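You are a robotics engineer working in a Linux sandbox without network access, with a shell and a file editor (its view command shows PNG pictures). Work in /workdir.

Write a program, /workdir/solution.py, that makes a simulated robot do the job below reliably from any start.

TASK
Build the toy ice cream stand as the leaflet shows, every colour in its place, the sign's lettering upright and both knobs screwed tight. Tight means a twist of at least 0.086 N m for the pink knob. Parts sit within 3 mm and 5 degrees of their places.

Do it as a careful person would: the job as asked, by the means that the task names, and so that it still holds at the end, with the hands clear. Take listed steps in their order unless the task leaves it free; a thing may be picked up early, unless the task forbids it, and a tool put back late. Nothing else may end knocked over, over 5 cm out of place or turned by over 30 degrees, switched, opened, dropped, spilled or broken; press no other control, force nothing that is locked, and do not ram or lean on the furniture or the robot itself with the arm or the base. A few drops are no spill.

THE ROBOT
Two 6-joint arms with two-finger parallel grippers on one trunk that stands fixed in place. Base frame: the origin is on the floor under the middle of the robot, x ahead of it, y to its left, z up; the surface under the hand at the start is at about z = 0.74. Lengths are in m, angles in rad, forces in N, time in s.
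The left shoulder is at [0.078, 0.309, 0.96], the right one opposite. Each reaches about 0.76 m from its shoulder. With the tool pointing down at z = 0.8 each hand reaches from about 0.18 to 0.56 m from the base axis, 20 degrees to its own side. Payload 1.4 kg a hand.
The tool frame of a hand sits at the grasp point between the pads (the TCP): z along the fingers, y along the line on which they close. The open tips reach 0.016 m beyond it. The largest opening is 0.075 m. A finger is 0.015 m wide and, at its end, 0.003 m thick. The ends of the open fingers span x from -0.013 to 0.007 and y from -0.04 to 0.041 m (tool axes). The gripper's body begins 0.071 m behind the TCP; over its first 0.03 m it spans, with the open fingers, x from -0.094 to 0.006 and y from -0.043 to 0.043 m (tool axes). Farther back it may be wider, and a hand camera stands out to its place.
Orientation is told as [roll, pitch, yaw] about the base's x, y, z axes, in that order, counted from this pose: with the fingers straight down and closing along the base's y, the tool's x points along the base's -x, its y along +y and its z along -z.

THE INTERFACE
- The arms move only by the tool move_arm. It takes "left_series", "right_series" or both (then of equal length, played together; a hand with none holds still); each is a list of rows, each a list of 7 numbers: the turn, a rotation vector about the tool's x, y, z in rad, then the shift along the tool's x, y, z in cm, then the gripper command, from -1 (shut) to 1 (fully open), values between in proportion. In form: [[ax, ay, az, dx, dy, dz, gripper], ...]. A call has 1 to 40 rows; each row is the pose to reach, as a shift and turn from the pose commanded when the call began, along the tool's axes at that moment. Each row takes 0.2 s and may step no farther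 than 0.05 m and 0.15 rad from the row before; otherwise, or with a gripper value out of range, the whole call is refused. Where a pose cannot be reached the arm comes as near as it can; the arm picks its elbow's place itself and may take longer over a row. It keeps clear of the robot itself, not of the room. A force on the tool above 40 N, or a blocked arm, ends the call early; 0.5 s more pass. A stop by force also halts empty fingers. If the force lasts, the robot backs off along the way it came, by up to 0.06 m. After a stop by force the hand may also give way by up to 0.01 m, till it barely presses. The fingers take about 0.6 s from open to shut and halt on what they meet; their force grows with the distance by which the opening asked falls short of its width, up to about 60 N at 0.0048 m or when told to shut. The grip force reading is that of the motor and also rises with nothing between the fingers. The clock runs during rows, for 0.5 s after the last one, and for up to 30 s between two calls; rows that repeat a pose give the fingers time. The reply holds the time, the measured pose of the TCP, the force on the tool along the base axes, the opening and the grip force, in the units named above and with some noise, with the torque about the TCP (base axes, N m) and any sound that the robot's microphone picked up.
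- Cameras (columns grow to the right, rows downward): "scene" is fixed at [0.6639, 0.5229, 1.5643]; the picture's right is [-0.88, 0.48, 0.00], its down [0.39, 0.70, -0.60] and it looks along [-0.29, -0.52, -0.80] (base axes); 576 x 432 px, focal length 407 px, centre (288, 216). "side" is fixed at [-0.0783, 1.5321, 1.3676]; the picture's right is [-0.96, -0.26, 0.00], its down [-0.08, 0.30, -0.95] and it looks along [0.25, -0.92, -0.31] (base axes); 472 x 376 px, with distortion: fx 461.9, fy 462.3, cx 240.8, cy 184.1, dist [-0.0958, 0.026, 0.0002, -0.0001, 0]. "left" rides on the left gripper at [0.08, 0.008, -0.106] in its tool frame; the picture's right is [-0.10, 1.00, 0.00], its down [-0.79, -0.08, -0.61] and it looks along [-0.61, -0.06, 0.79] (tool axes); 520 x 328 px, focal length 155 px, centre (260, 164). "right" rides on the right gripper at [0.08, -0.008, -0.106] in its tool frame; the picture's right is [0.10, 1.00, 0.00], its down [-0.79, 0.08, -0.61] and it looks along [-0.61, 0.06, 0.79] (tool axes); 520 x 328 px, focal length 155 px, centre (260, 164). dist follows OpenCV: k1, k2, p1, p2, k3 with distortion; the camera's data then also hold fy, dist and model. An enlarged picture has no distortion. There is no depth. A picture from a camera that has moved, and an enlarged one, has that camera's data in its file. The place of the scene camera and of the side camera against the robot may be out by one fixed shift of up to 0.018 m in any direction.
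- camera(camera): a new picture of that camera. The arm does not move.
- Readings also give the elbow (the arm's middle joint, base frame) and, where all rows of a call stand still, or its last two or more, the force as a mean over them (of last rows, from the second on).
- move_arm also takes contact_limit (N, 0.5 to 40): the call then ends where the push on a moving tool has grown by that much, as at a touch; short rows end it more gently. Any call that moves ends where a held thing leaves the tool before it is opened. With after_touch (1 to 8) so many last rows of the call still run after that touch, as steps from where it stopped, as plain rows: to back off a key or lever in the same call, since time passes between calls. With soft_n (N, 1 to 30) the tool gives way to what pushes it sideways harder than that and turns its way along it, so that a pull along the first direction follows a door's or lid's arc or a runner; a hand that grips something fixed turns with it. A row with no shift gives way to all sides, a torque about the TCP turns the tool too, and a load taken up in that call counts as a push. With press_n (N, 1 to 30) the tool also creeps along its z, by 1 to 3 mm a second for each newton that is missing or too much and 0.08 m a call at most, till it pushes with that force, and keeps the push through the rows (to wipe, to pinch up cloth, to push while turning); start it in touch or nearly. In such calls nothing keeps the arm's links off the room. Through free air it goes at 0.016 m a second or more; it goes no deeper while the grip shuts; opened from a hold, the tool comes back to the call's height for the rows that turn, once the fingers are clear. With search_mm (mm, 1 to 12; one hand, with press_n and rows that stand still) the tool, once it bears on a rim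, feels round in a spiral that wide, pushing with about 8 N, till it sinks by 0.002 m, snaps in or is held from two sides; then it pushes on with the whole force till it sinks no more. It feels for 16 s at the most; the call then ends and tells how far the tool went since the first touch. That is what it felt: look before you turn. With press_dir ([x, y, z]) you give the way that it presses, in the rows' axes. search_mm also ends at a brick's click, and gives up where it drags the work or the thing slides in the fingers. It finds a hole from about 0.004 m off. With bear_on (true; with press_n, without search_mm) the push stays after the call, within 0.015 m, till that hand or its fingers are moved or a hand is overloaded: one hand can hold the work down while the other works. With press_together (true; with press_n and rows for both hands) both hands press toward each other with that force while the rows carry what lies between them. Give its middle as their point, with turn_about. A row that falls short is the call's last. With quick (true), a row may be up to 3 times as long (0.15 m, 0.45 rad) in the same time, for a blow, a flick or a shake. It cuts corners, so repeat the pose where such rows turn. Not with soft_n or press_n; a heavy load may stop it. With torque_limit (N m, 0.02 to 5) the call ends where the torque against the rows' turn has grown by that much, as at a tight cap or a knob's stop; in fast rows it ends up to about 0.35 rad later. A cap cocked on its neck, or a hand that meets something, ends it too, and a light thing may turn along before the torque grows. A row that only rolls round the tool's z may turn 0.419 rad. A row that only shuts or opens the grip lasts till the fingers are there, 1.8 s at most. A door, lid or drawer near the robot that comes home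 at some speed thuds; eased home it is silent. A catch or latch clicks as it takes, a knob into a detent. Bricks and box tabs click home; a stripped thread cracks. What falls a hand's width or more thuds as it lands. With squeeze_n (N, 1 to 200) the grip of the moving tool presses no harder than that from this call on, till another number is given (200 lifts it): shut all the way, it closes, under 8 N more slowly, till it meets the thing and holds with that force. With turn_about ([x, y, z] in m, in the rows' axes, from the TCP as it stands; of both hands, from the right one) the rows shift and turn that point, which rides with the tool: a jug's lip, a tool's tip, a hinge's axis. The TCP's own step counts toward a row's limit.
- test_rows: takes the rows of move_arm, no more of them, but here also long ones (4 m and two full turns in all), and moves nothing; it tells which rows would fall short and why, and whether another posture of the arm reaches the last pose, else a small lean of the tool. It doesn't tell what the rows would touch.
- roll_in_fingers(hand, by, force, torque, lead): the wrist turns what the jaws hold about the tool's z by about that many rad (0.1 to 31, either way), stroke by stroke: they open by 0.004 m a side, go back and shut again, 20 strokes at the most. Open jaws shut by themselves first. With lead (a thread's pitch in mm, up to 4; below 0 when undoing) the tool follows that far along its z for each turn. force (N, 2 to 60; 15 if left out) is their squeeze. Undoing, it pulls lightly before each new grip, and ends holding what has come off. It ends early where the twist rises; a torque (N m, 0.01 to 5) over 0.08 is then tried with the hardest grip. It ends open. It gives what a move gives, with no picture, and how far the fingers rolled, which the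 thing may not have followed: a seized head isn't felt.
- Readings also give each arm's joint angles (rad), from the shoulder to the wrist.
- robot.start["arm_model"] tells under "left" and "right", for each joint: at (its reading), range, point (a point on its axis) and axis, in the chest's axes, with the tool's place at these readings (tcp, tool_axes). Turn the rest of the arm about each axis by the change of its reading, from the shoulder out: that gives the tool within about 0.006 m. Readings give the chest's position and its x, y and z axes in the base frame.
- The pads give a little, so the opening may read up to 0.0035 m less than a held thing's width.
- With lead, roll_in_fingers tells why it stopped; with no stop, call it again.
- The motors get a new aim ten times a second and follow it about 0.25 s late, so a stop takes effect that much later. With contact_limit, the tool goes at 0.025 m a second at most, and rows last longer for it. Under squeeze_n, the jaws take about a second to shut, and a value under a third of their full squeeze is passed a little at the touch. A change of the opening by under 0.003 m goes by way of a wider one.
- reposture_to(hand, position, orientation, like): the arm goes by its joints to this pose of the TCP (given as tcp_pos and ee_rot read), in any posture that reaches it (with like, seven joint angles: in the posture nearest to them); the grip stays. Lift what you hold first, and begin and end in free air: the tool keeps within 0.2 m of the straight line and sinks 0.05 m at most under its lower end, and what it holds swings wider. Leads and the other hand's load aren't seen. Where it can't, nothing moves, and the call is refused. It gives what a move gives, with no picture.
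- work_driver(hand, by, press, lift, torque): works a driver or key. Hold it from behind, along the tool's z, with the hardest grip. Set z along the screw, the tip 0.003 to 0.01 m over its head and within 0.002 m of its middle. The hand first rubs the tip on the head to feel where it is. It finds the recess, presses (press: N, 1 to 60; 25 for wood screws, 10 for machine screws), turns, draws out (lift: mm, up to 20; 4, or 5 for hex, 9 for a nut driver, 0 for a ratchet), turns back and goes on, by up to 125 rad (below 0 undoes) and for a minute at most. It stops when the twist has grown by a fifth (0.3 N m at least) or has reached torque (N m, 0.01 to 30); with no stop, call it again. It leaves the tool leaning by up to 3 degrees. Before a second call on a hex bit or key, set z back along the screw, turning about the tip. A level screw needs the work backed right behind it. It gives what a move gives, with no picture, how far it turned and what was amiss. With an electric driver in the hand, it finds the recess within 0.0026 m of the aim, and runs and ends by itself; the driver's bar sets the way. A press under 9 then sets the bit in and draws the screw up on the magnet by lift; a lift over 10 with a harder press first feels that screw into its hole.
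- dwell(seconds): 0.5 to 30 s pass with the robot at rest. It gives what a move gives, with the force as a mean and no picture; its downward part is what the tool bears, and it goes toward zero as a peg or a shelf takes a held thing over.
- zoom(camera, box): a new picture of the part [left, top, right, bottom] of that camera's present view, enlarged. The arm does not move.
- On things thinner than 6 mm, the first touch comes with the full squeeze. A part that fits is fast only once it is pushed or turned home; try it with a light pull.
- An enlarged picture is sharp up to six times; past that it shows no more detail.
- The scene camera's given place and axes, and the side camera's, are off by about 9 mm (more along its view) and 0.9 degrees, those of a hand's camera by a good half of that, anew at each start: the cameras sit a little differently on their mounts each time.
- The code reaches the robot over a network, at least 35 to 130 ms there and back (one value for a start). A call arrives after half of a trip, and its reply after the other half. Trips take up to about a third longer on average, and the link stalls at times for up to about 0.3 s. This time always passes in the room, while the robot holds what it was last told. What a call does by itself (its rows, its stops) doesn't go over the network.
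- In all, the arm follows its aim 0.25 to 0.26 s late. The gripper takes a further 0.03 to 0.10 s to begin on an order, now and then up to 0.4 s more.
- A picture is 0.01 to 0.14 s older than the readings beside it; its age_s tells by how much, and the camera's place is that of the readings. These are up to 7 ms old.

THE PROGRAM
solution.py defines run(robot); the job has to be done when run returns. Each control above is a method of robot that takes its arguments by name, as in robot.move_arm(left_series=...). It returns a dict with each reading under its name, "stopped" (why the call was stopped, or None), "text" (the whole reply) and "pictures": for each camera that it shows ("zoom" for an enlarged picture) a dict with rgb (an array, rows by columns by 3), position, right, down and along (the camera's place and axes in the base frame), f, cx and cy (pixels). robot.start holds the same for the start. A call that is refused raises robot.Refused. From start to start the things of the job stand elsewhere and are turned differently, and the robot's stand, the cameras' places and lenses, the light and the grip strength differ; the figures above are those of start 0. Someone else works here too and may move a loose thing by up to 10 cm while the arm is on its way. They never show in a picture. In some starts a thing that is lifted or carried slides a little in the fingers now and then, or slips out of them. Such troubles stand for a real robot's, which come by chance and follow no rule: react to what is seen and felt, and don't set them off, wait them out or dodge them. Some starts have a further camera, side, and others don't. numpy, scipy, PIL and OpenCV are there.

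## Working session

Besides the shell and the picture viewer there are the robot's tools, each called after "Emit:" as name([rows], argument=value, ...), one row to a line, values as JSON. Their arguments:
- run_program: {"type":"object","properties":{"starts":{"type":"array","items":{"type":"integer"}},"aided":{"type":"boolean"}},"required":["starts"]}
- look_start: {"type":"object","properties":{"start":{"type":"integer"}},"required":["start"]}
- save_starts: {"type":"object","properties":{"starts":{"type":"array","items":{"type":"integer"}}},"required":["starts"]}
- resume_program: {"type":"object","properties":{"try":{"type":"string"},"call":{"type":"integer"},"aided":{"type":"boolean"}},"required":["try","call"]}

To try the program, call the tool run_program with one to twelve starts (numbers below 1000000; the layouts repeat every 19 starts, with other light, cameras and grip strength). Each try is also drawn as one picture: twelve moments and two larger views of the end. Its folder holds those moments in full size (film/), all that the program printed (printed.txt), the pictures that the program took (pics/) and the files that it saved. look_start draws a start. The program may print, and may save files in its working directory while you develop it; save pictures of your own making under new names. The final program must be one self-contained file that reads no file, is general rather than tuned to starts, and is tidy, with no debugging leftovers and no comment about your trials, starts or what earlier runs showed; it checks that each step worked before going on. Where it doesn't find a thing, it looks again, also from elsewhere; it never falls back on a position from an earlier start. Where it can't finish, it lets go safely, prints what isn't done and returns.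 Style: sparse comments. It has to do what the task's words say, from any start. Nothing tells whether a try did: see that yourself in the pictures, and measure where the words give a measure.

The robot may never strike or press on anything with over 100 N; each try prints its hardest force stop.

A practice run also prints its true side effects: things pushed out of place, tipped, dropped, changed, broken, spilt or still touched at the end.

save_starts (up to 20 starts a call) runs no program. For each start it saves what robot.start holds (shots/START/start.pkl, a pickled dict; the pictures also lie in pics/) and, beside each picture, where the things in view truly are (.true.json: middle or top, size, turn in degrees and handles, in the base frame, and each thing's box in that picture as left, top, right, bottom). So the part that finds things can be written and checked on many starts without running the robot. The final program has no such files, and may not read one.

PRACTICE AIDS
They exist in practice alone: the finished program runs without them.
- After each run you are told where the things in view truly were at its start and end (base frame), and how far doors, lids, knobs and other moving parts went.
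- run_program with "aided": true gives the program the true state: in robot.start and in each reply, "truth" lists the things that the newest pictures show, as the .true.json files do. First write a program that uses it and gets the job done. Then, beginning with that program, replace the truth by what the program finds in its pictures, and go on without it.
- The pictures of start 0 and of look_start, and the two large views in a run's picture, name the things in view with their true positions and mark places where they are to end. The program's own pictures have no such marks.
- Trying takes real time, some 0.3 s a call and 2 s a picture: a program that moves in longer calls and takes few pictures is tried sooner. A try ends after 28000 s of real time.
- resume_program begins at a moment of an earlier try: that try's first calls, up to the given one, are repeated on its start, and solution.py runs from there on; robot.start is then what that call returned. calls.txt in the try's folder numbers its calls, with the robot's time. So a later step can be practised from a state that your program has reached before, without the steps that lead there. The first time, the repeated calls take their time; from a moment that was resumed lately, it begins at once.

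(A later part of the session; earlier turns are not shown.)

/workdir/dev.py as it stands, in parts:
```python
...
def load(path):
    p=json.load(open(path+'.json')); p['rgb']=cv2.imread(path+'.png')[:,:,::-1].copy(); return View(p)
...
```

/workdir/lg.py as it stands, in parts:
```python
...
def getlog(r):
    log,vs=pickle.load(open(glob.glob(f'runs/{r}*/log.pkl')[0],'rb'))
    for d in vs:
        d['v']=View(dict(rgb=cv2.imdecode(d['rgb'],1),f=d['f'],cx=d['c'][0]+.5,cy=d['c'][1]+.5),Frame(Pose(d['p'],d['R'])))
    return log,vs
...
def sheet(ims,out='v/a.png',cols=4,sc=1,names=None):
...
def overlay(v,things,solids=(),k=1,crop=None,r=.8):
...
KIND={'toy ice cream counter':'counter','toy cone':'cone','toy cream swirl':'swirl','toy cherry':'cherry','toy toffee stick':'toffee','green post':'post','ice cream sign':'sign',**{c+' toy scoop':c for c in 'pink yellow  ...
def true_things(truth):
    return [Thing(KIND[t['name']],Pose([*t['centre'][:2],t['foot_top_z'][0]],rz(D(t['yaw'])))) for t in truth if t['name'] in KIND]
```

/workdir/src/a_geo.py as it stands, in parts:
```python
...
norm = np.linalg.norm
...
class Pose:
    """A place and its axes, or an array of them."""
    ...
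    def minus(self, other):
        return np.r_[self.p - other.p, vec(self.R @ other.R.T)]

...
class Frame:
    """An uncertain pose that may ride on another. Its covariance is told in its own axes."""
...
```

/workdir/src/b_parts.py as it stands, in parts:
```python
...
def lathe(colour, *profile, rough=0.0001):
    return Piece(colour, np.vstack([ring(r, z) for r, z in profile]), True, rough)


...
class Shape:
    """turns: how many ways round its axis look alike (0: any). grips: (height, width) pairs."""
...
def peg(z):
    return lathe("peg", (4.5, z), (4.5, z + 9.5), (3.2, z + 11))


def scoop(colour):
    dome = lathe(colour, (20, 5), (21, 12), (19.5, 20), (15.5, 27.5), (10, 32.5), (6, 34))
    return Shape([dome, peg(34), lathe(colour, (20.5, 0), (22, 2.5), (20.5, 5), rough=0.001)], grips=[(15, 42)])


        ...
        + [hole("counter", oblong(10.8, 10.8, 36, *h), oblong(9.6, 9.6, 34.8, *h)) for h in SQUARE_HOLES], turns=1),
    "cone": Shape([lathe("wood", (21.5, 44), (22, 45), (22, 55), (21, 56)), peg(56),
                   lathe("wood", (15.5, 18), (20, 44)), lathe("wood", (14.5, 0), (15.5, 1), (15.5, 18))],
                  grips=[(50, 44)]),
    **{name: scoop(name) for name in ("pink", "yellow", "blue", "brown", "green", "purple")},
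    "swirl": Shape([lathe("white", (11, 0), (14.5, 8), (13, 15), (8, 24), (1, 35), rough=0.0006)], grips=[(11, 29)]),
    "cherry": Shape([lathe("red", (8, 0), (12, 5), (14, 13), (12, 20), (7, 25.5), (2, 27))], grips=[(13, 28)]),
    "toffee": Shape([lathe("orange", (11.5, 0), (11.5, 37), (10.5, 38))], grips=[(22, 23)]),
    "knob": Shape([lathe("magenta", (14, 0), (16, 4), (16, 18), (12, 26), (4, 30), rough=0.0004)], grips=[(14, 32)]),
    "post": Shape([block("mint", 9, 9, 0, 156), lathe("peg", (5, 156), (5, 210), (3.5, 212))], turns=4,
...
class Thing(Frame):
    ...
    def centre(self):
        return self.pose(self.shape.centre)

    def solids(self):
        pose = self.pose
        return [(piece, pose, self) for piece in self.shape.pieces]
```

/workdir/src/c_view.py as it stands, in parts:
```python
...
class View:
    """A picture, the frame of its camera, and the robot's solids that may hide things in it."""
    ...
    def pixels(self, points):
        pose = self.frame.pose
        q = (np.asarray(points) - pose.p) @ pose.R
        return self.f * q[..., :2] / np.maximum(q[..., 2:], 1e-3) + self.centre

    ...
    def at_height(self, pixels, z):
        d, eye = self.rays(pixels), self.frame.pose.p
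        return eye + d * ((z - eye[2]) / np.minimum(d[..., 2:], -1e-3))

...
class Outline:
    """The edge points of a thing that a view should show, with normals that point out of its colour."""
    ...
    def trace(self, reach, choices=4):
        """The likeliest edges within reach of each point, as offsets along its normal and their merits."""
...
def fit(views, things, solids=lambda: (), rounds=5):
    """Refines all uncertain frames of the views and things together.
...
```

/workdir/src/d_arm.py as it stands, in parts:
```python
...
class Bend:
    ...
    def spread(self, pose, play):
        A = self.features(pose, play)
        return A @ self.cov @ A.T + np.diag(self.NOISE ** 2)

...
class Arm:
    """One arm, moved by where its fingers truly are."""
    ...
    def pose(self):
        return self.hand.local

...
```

View /workdir/v/a.png

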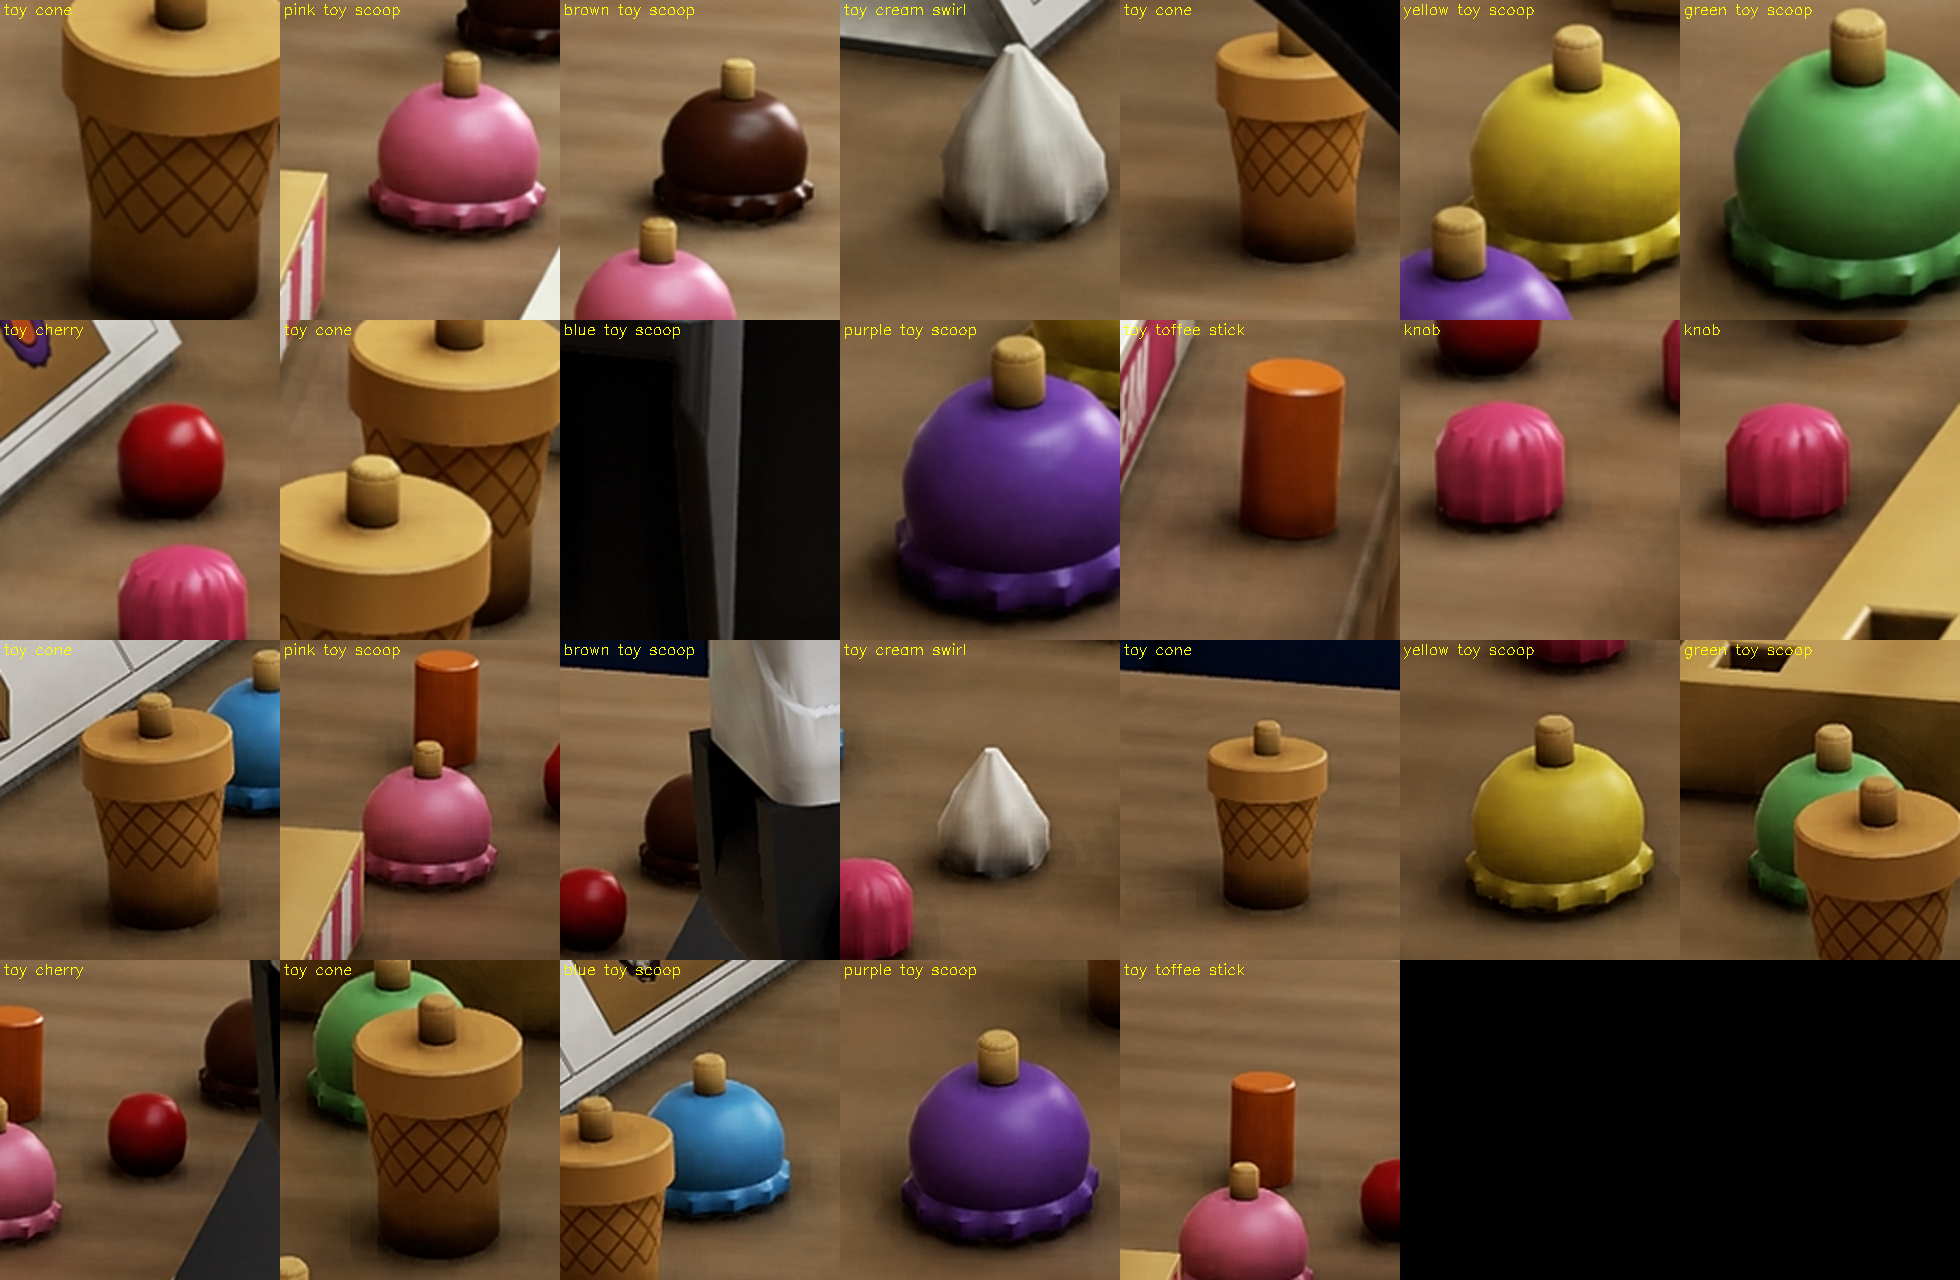

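View /workdir/v/b.png

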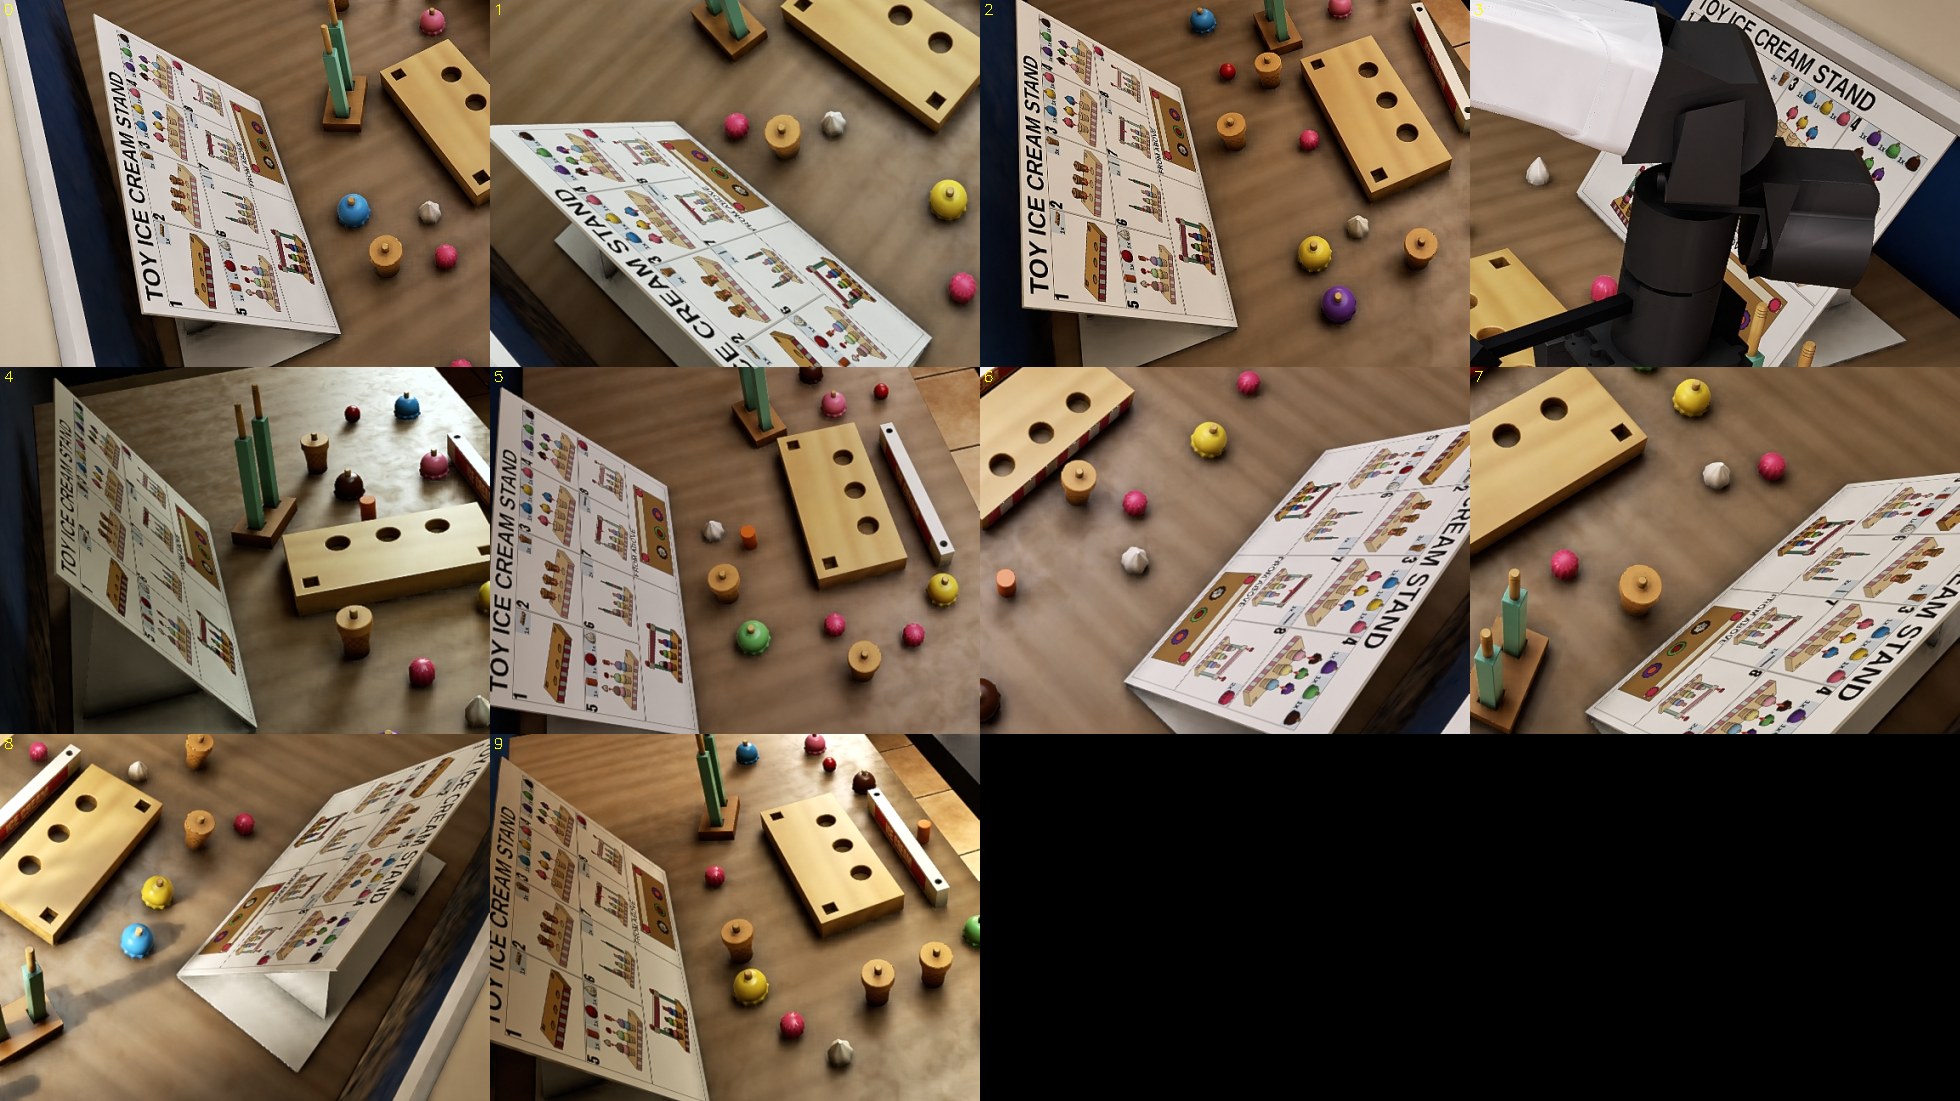

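```bash
cd /workdir; cat > e11.py <<'E'
exec(open('lg.py').read())
from scipy.optimize import least_squares
SC='pink yellow blue brown green purple'.split()
items=[]
for n in (3,0):
    log,vs=getlog(f'011_start{n}'); T=true_things(vs[0]['truth']); C=[t for t in T if t.kind=='counter'][0]
    for cam in('scene','side'):
        v=[d['v'] for d in vs if d['name']=='counter' and d['cam']==cam][0]; v.frame.cov=spread(.012,.012,.02,.014,.014,.014); p0=v.frame.pose
        r=fit([v],[C],rounds=7); print(n,cam,list(r.values()),v.frame.pose.minus(p0)*1000)
        for d in vs:
            if d['name'].startswith('part') and d['cam']==cam and 'post' not in d['name'] and 'sign' not in d['name']:
                w=d['v']; w.frame=Frame(v.frame.pose); k=KIND.get(d['name'][5:],'knob'); c=Frame(p0); w0=View(dict(rgb=w.rgb,f=w.f,cx=w.centre[0],cy=w.centre[1]),c).at_height(w.size/2,.76)
                ts=[t for t in true_things(d['truth']) if t.kind==k] or [Thing(k,Pose([*x,.74])) for x in([.531,-.008],[.508,-.094])]
                items.append((w,min(ts,key=lambda t:norm(t.pose.p-w0)),.004,[t for t in T]))
log,vs=getlog('006'); log9,vs9=getlog('009')
for d,k in [(vs[i+j],k) for j in(0,1) for i,k in ((1,'pink'),(3,'toffee'),(5,'cherry'),(7,'cone'),(9,'green'),(11,'swirl'),(13,'yellow'))]+[(vs9[i],'knob') for i in range(4)]:
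    v=d['v']; c=v.at_height(v.size/2,.76)
    ts=[t for t in true_things(d['truth']) if t.kind==k] or [Thing(k,Pose([*x,.74])) for x in([.541,-.012],[.516,-.094])]
    items.append((v,min(ts,key=lambda t:norm(t.pose.p-c)),.0012,[]))
def P(name,x):
    if name in SC: return [lathe(name,(19.5,5),(x[0],x[1]),(x[2],x[3]),(x[4],x[5]),(x[6],x[7]),(x[8],34)),lathe('peg',(x[9],34),(x[9],x[10]),(x[11],x[12])),lathe(name,(x[13],0),(x[14],x[15]),(20.5,5.5),rough=.001)]
    if name=='cone': return [lathe('wood',(x[0],x[1]),(x[0],55),(x[2],56)),lathe('peg',(x[3],56),(x[3],x[4]),(x[5],x[6])),lathe('wood',(x[7],x[8]),(x[9],x[1])),lathe('wood',(x[10],0),(x[7],1.2),(x[7],x[8]))]
    if name=='swirl': return [lathe('white',(x[0],0),(x[1],x[2]),(x[3],x[4]),(x[5],x[6]),(x[7],x[8]),rough=.0006)]
    if name=='cherry': return [lathe('red',(x[0],0),(x[1],x[2]),(x[3],x[4]),(x[5],x[6]),(x[7],x[8]),(x[9],x[10]))]
    if name=='toffee': return [lathe('orange',(x[0],0),(x[1],1),(x[1],x[2]),(x[3],x[4]))]
    if name=='knob': return [lathe('magenta',(x[0],0),(x[1],2),(x[2],x[3]),(x[4],x[5]),(x[6],x[7]),rough=.0004)]
X={'scoop':[21.3,11,21.3,18,18.5,26,13.5,31.5,7.5,4.7,43.5,3.3,45,21,22.3,2.8],'cone':[22,44,21,4.7,65.5,3.3,67,15.5,20,19.5,14.5],'swirl':[12,14.7,6,14,14,7.5,27,1.5,35],'cherry':[9,12.5,4,14,11,13.7,17,10.5,24,5,27],'toffee':[10.5,11.5,37,10.5,38],'knob':[14.5,15.5,15.5,14,11,21,4,23]}
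ims=[];names=[]
for g,x0 in X.items():
    x0=np.array(x0,float); x=x0.copy(); its=[i for i in items if i[1].kind==g or g=='scoop' and i[1].kind in SC]
    for rnd,extra in enumerate((.001,.0005,.0002,0)):
        obs=[]
        for v,t,sd,T in its:
            t.shape=Shape(P(t.kind,x))
            for p in t.shape.pieces: p.rough+=extra
            t.cov=spread(.004,.004,sd,1e-4,1e-4,1e-4) if rnd==0 else spread(.001,.001,.0005,1e-4,1e-4,1e-4)
            sol=[s for o in T if norm(o.pose.p-t.pose.p)>.02 for s in o.solids()]
            r=list(fit([v],[t],lambda:sol).values())[0]
            if r[1]<.6 or r[0]<40: continue
            o=Outline(v,t,sol,3); off,m=o.trace(2+2*o.rough*o.scale); ok=m[:,0]>.4
            sup=np.array([(v.pixels(t.pose(p.vertices))@o.normals.T).max(0) for p in t.shape.pieces]); own=(o.pixels*o.normals).sum(1)
            obs.append((v,t,o.normals[ok],(own+off[:,0])[ok],abs(sup-own).argmin(0)[ok],np.hypot(.5,(o.rough-extra)*o.scale)[ok],sd))
        def res(z):
            out=[(z[:len(x)]-x0)/1.5]; V=[p.vertices for p in P(its[0][1].kind,z[:len(x)])]
            for k,(v,t,n,e,pi,s,sd) in enumerate(obs):
                d=z[len(x)+3*k:len(x)+3*k+3]/1000
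                sup=np.array([(v.pixels(t.pose(q)+d)@n.T).max(0) for q in V]); r=(sup[pi,np.arange(len(e))]-e)/s
                out+=[np.sign(r)*np.sqrt(np.log1p(r*r))*.6,d/[.003,.003,.001]]
            return np.concatenate(out)
        z=least_squares(res,np.r_[x,np.zeros(3*len(obs))],diff_step=None,max_nfev=8).x; x=z[:len(x)]
    print(g,len(obs),len(its),np.round(x,1).tolist())
    for ob in (obs[0],obs[1],obs[-1]):
        ims.append(overlay(ob[0],[ob[1]],k=1.3 if ob[-1]<.002 else 2,crop=330,r=.6))
sheet(ims,cols=6)
E
time python3 e11.py
```

```text
3 scene [(np.int64(411), np.float64(0.5498783454987834))] [ 12.0252 -12.7875   7.0247   0.0654  -1.1419   5.9536]
3 side [(np.int64(382), np.float64(0.6544502617801047))] [ -0.3831 -14.0483  -5.8819   4.1175  -2.2092   9.1031]
0 scene [(np.int64(401), np.float64(0.8204488778054863))] [ 0.1932 -5.7108 -3.1016 -8.8158 -3.7093 -6.0573]
0 side [(np.int64(379), np.float64(0.8073878627968337))] [ 0.7196 -3.3799 -7.0267 -4.6515 -1.9725  1.897 ]
scoop 28 30 [21.8, 13.0, 21.9, 19.0, 19.4, 25.9, 14.8, 31.6, 10.8, 4.9, 43.3, 3.8, 44.9, 17.7, 23.5, 4.3]
cone 11 14 [22.0, 43.0, 21.0, 4.9, 65.2, 3.2, 67.1, 15.9, 20.2, 20.1, 15.2]
swirl 5 6 [13.2, 15.8, 6.5, 15.1, 13.1, 8.2, 26.6, 1.6, 35.3]
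cherry 2 6 [9.1, 12.9, 4.6, 14.0, 11.3, 13.6, 17.8, 9.0, 25.0, 5.0, 27.0]
toffee 4 6 [10.2, 11.3, 37.2, 10.3, 38.2]
knob 3 8 [15.1, 15.5, 15.4, 14.1, 12.2, 20.1, 4.0, 23.0]
real	1m15.739s
user	1m23.318s
sys	0m1.216s
```

View /workdir/v/a.png

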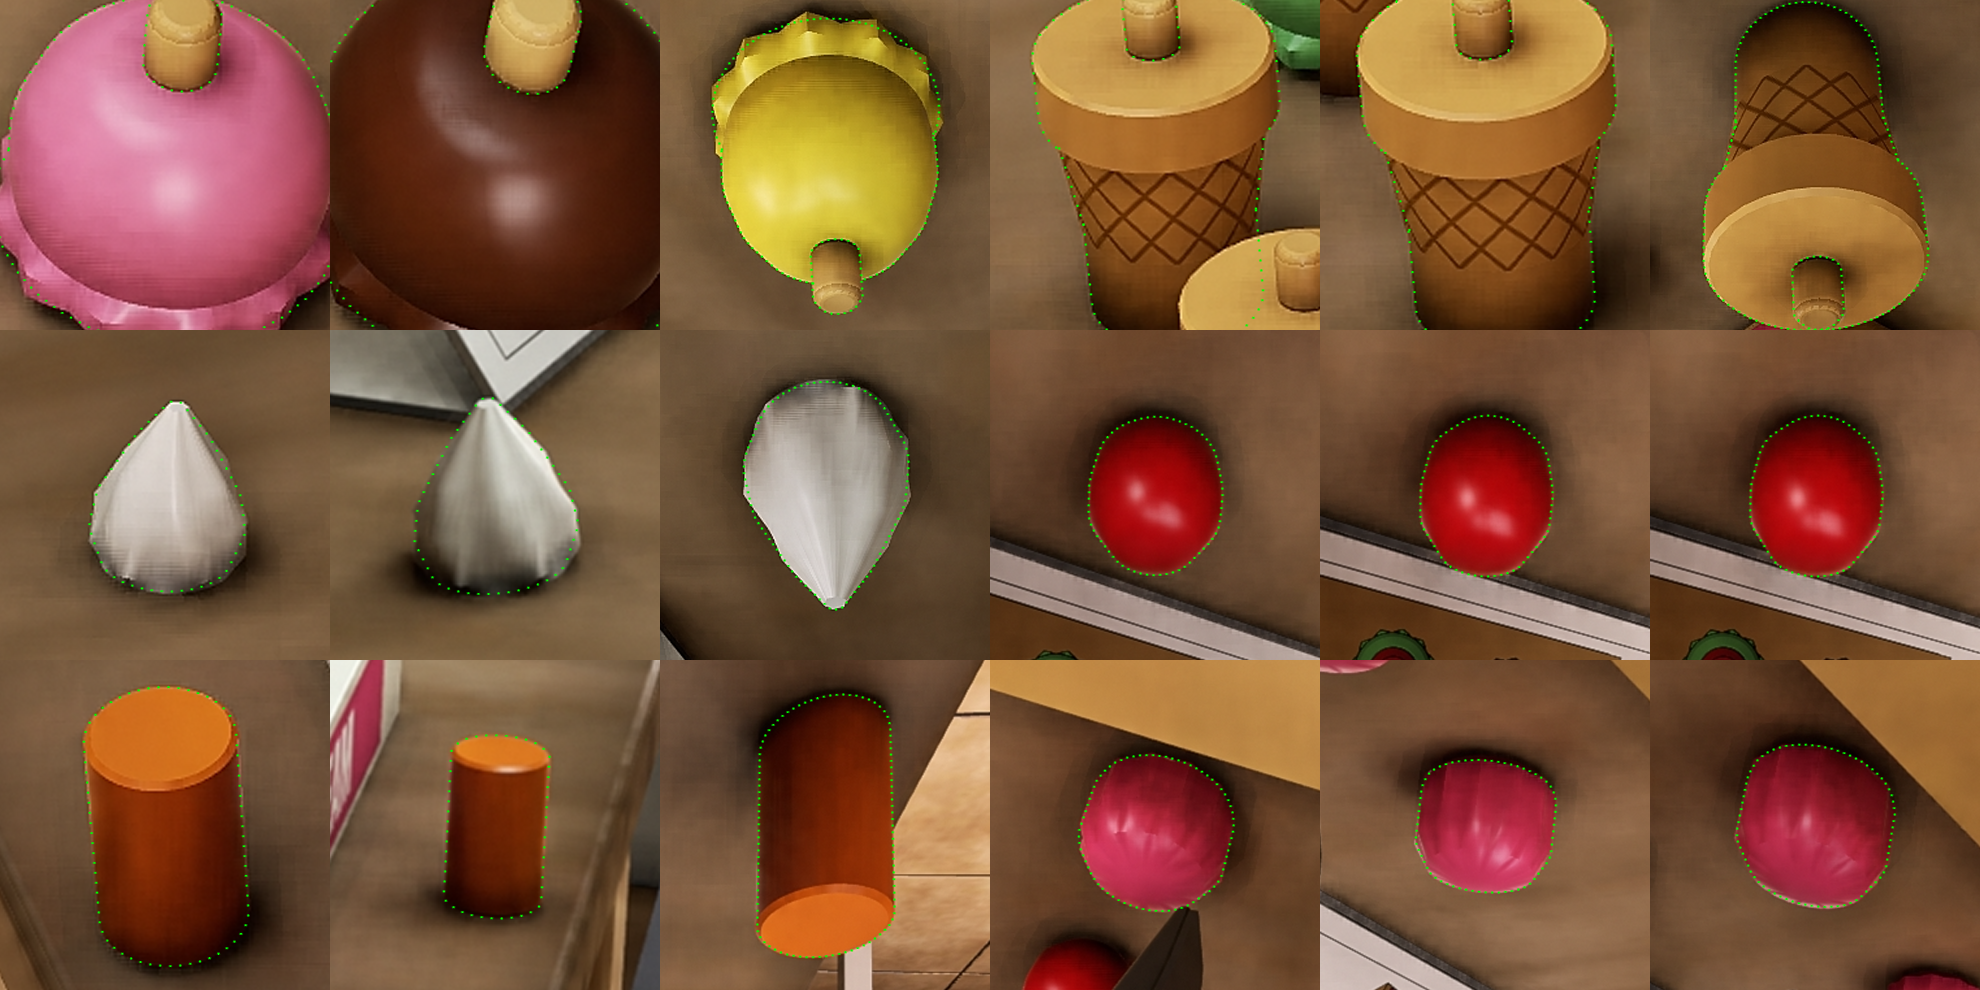

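```bash
cd /workdir; python3 - <<'E'
s=open('src/b_parts.py').read()
def rep(a,b):
    global s
    assert a in s,a
    s=s.replace(a,b)
rep('(4.5, z), (4.5, z + 9.5), (3.2, z + 11)','(4.9, z), (4.9, z + 9.3), (3.6, z + 11)')
rep('(20, 5), (21, 12), (19.5, 20), (15.5, 27.5), (10, 32.5), (6, 34)','(19.5, 5), (21.8, 13), (21.9, 19), (19.4, 25.9), (14.8, 31.6), (10.8, 34)')
rep('(20.5, 0), (22, 2.5), (20.5, 5), rough=0.001)], grips=[(15, 42)]','(19, 0), (23.2, 3.8), (20.5, 5.5), rough=0.001)], grips=[(17, 44)]')
rep('(21.5, 44), (22, 45), (22, 55), (21, 56)','(22, 43), (22, 55), (21, 56)')
rep('lathe("wood", (15.5, 18), (20, 44)), lathe("wood", (14.5, 0), (15.5, 1), (15.5, 18))','lathe("wood", (15.9, 20), (20.1, 43)), lathe("wood", (15, 0), (15.9, 1.2), (15.9, 20))')
rep('(11, 0), (14.5, 8), (13, 15), (8, 24), (1, 35), rough=0.0006','(13, 0), (15.5, 6.5), (14.8, 13), (8.1, 26.6), (1.6, 35.2), rough=0.0007')
rep('(8, 0), (12, 5), (14, 13), (12, 20), (7, 25.5), (2, 27)','(9.1, 0), (12.9, 4.6), (14, 11.3), (13.6, 17.8), (9, 25), (5, 27)')
rep('(11.5, 0), (11.5, 37), (10.5, 38)','(10.3, 0), (11.3, 1), (11.3, 37), (10.3, 38)')
rep('(14, 0), (16, 4), (16, 18), (12, 26), (4, 30)','(15.1, 0), (15.5, 2), (15.4, 14.1), (12.2, 20.1), (4, 23)')
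rep('grips=[(14, 32)]','grips=[(11, 31)]')
open('src/b_parts.py','w').write(s)
E
cat > e12.py <<'E'
exec(open('lg.py').read())
ims=[];names=[]
def show(v,ts,r,name,k=1,crop=None): ims.append(overlay(v,ts,k=k,crop=crop,r=.7)); names.append(name+' '+' '.join('%d %.2f'%x for x in r.values()))
log,vs=getlog('011_start3'); T=true_things(vs[0]['truth']); C=T[0]
v=[d['v'] for d in vs if d['name']=='counter' and d['cam']=='scene'][0]; v.frame.cov=spread(.012,.012,.02,.014,.014,.014); p0=v.frame.pose
show(v,[C],fit([v],[C],rounds=7),'counter')
for d in vs:
    if d['name'][5:] in('toy cherry','knob','ice cream sign','green post') and d['cam']=='scene':
        w=d['v']; k=KIND.get(d['name'][5:],'knob'); w0=w.at_height(w.size/2,.76 if k!='post' else .85); w.frame=Frame(v.frame.pose)
        ts=[t for t in true_things(d['truth']) if t.kind==k] or [Thing(k,Pose([*x,.74])) for x in([.541,-.012],[.516,-.094])]
        t=min(ts,key=lambda t:norm(t.pose.p-w0)); t.cov=spread(.004,.004,.001,1e-3,1e-3,.02); q=t.pose
        show(w,[t],fit([w],[t]),k); print(k,t.pose.minus(q)*1000)
log,vs=getlog('009'); C=true_things(vs[0]['truth'])[0]
for i in (7,8):
    v=vs[i]['v']; v.frame.cov=spread(.001,.001,.001,.003,.003,.003); show(v,[C],fit([v],[C]),'hole',k=2.5,crop=430)
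for i,k in ((9,'sign'),(17,'post')):
    v=vs[i]['v']; ts=[t for t in true_things(vs[i]['truth']) if t.kind==k]
    for t in ts: t.cov=spread(.002,.002,.001,.005,.005,.02)
    show(v,ts,fit([v],ts),k,k=1.1)
for f,side in(('032','left'),('037','right')):
    import json; j=json.load(open(f'runs/009_start3/pics/{f}_zoom.json')); st=pickle.load(open('shots/3/start.pkl','rb'))
    class R: start=st
    a=Arm(R,side); F=Frame(Pose([0,0,0]),spread(.005,.005,.005,.008,.008,.008)); w=[l[2][side+'_width'] for l in log[20:27] if side+'_width' in l[2]][-1]
    v=View(dict(j,rgb=cv2.imread(f'runs/009_start3/pics/{f}_zoom.png')[:,:,::-1]),Frame(a.mount))
    ts=[Thing('tip%d'%s,Pose([0,s*w/2,0]),None,F) for s in(-1,1)]
    show(v,ts,fit([v],ts,rounds=7),'fing',k=1.1); print(w,F.local.minus(Pose([0,0,0]))*1000,np.sqrt(np.diag(F.cov))*1000)
sheet(ims,cols=4,names=names,sc=.85)
E
python3 e12.py
```

```text
cherry [ 0.0601 -0.0098  0.0024  0.      0.0001 -0.0012]
post [4.0042 2.7933 0.186  0.1392 0.1529 1.9955]
post [ 4.6166  3.3868  0.4097  0.2218  0.3394 -1.0232]
sign [ 0.599  -0.6721 -0.3841 -0.0629 -0.0695 -2.9086]
knob [-3.9722 -0.1732 -0.191   0.0035  0.0034 -0.3789]
knob [-2.403   1.3344 -0.0166 -0.0003 -0.0006  0.0045]
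0.075 [ 0.4115  4.7449 -7.1446  8.0505  4.342  -3.8048] [0.1738 0.1885 0.3486 5.9427 7.3816 5.5338]
0.0749 [-3.886   0.0332 -0.9703  0.5466  8.028   1.3671] [0.1705 0.1666 0.3591 5.3358 7.2008 5.5909]
```

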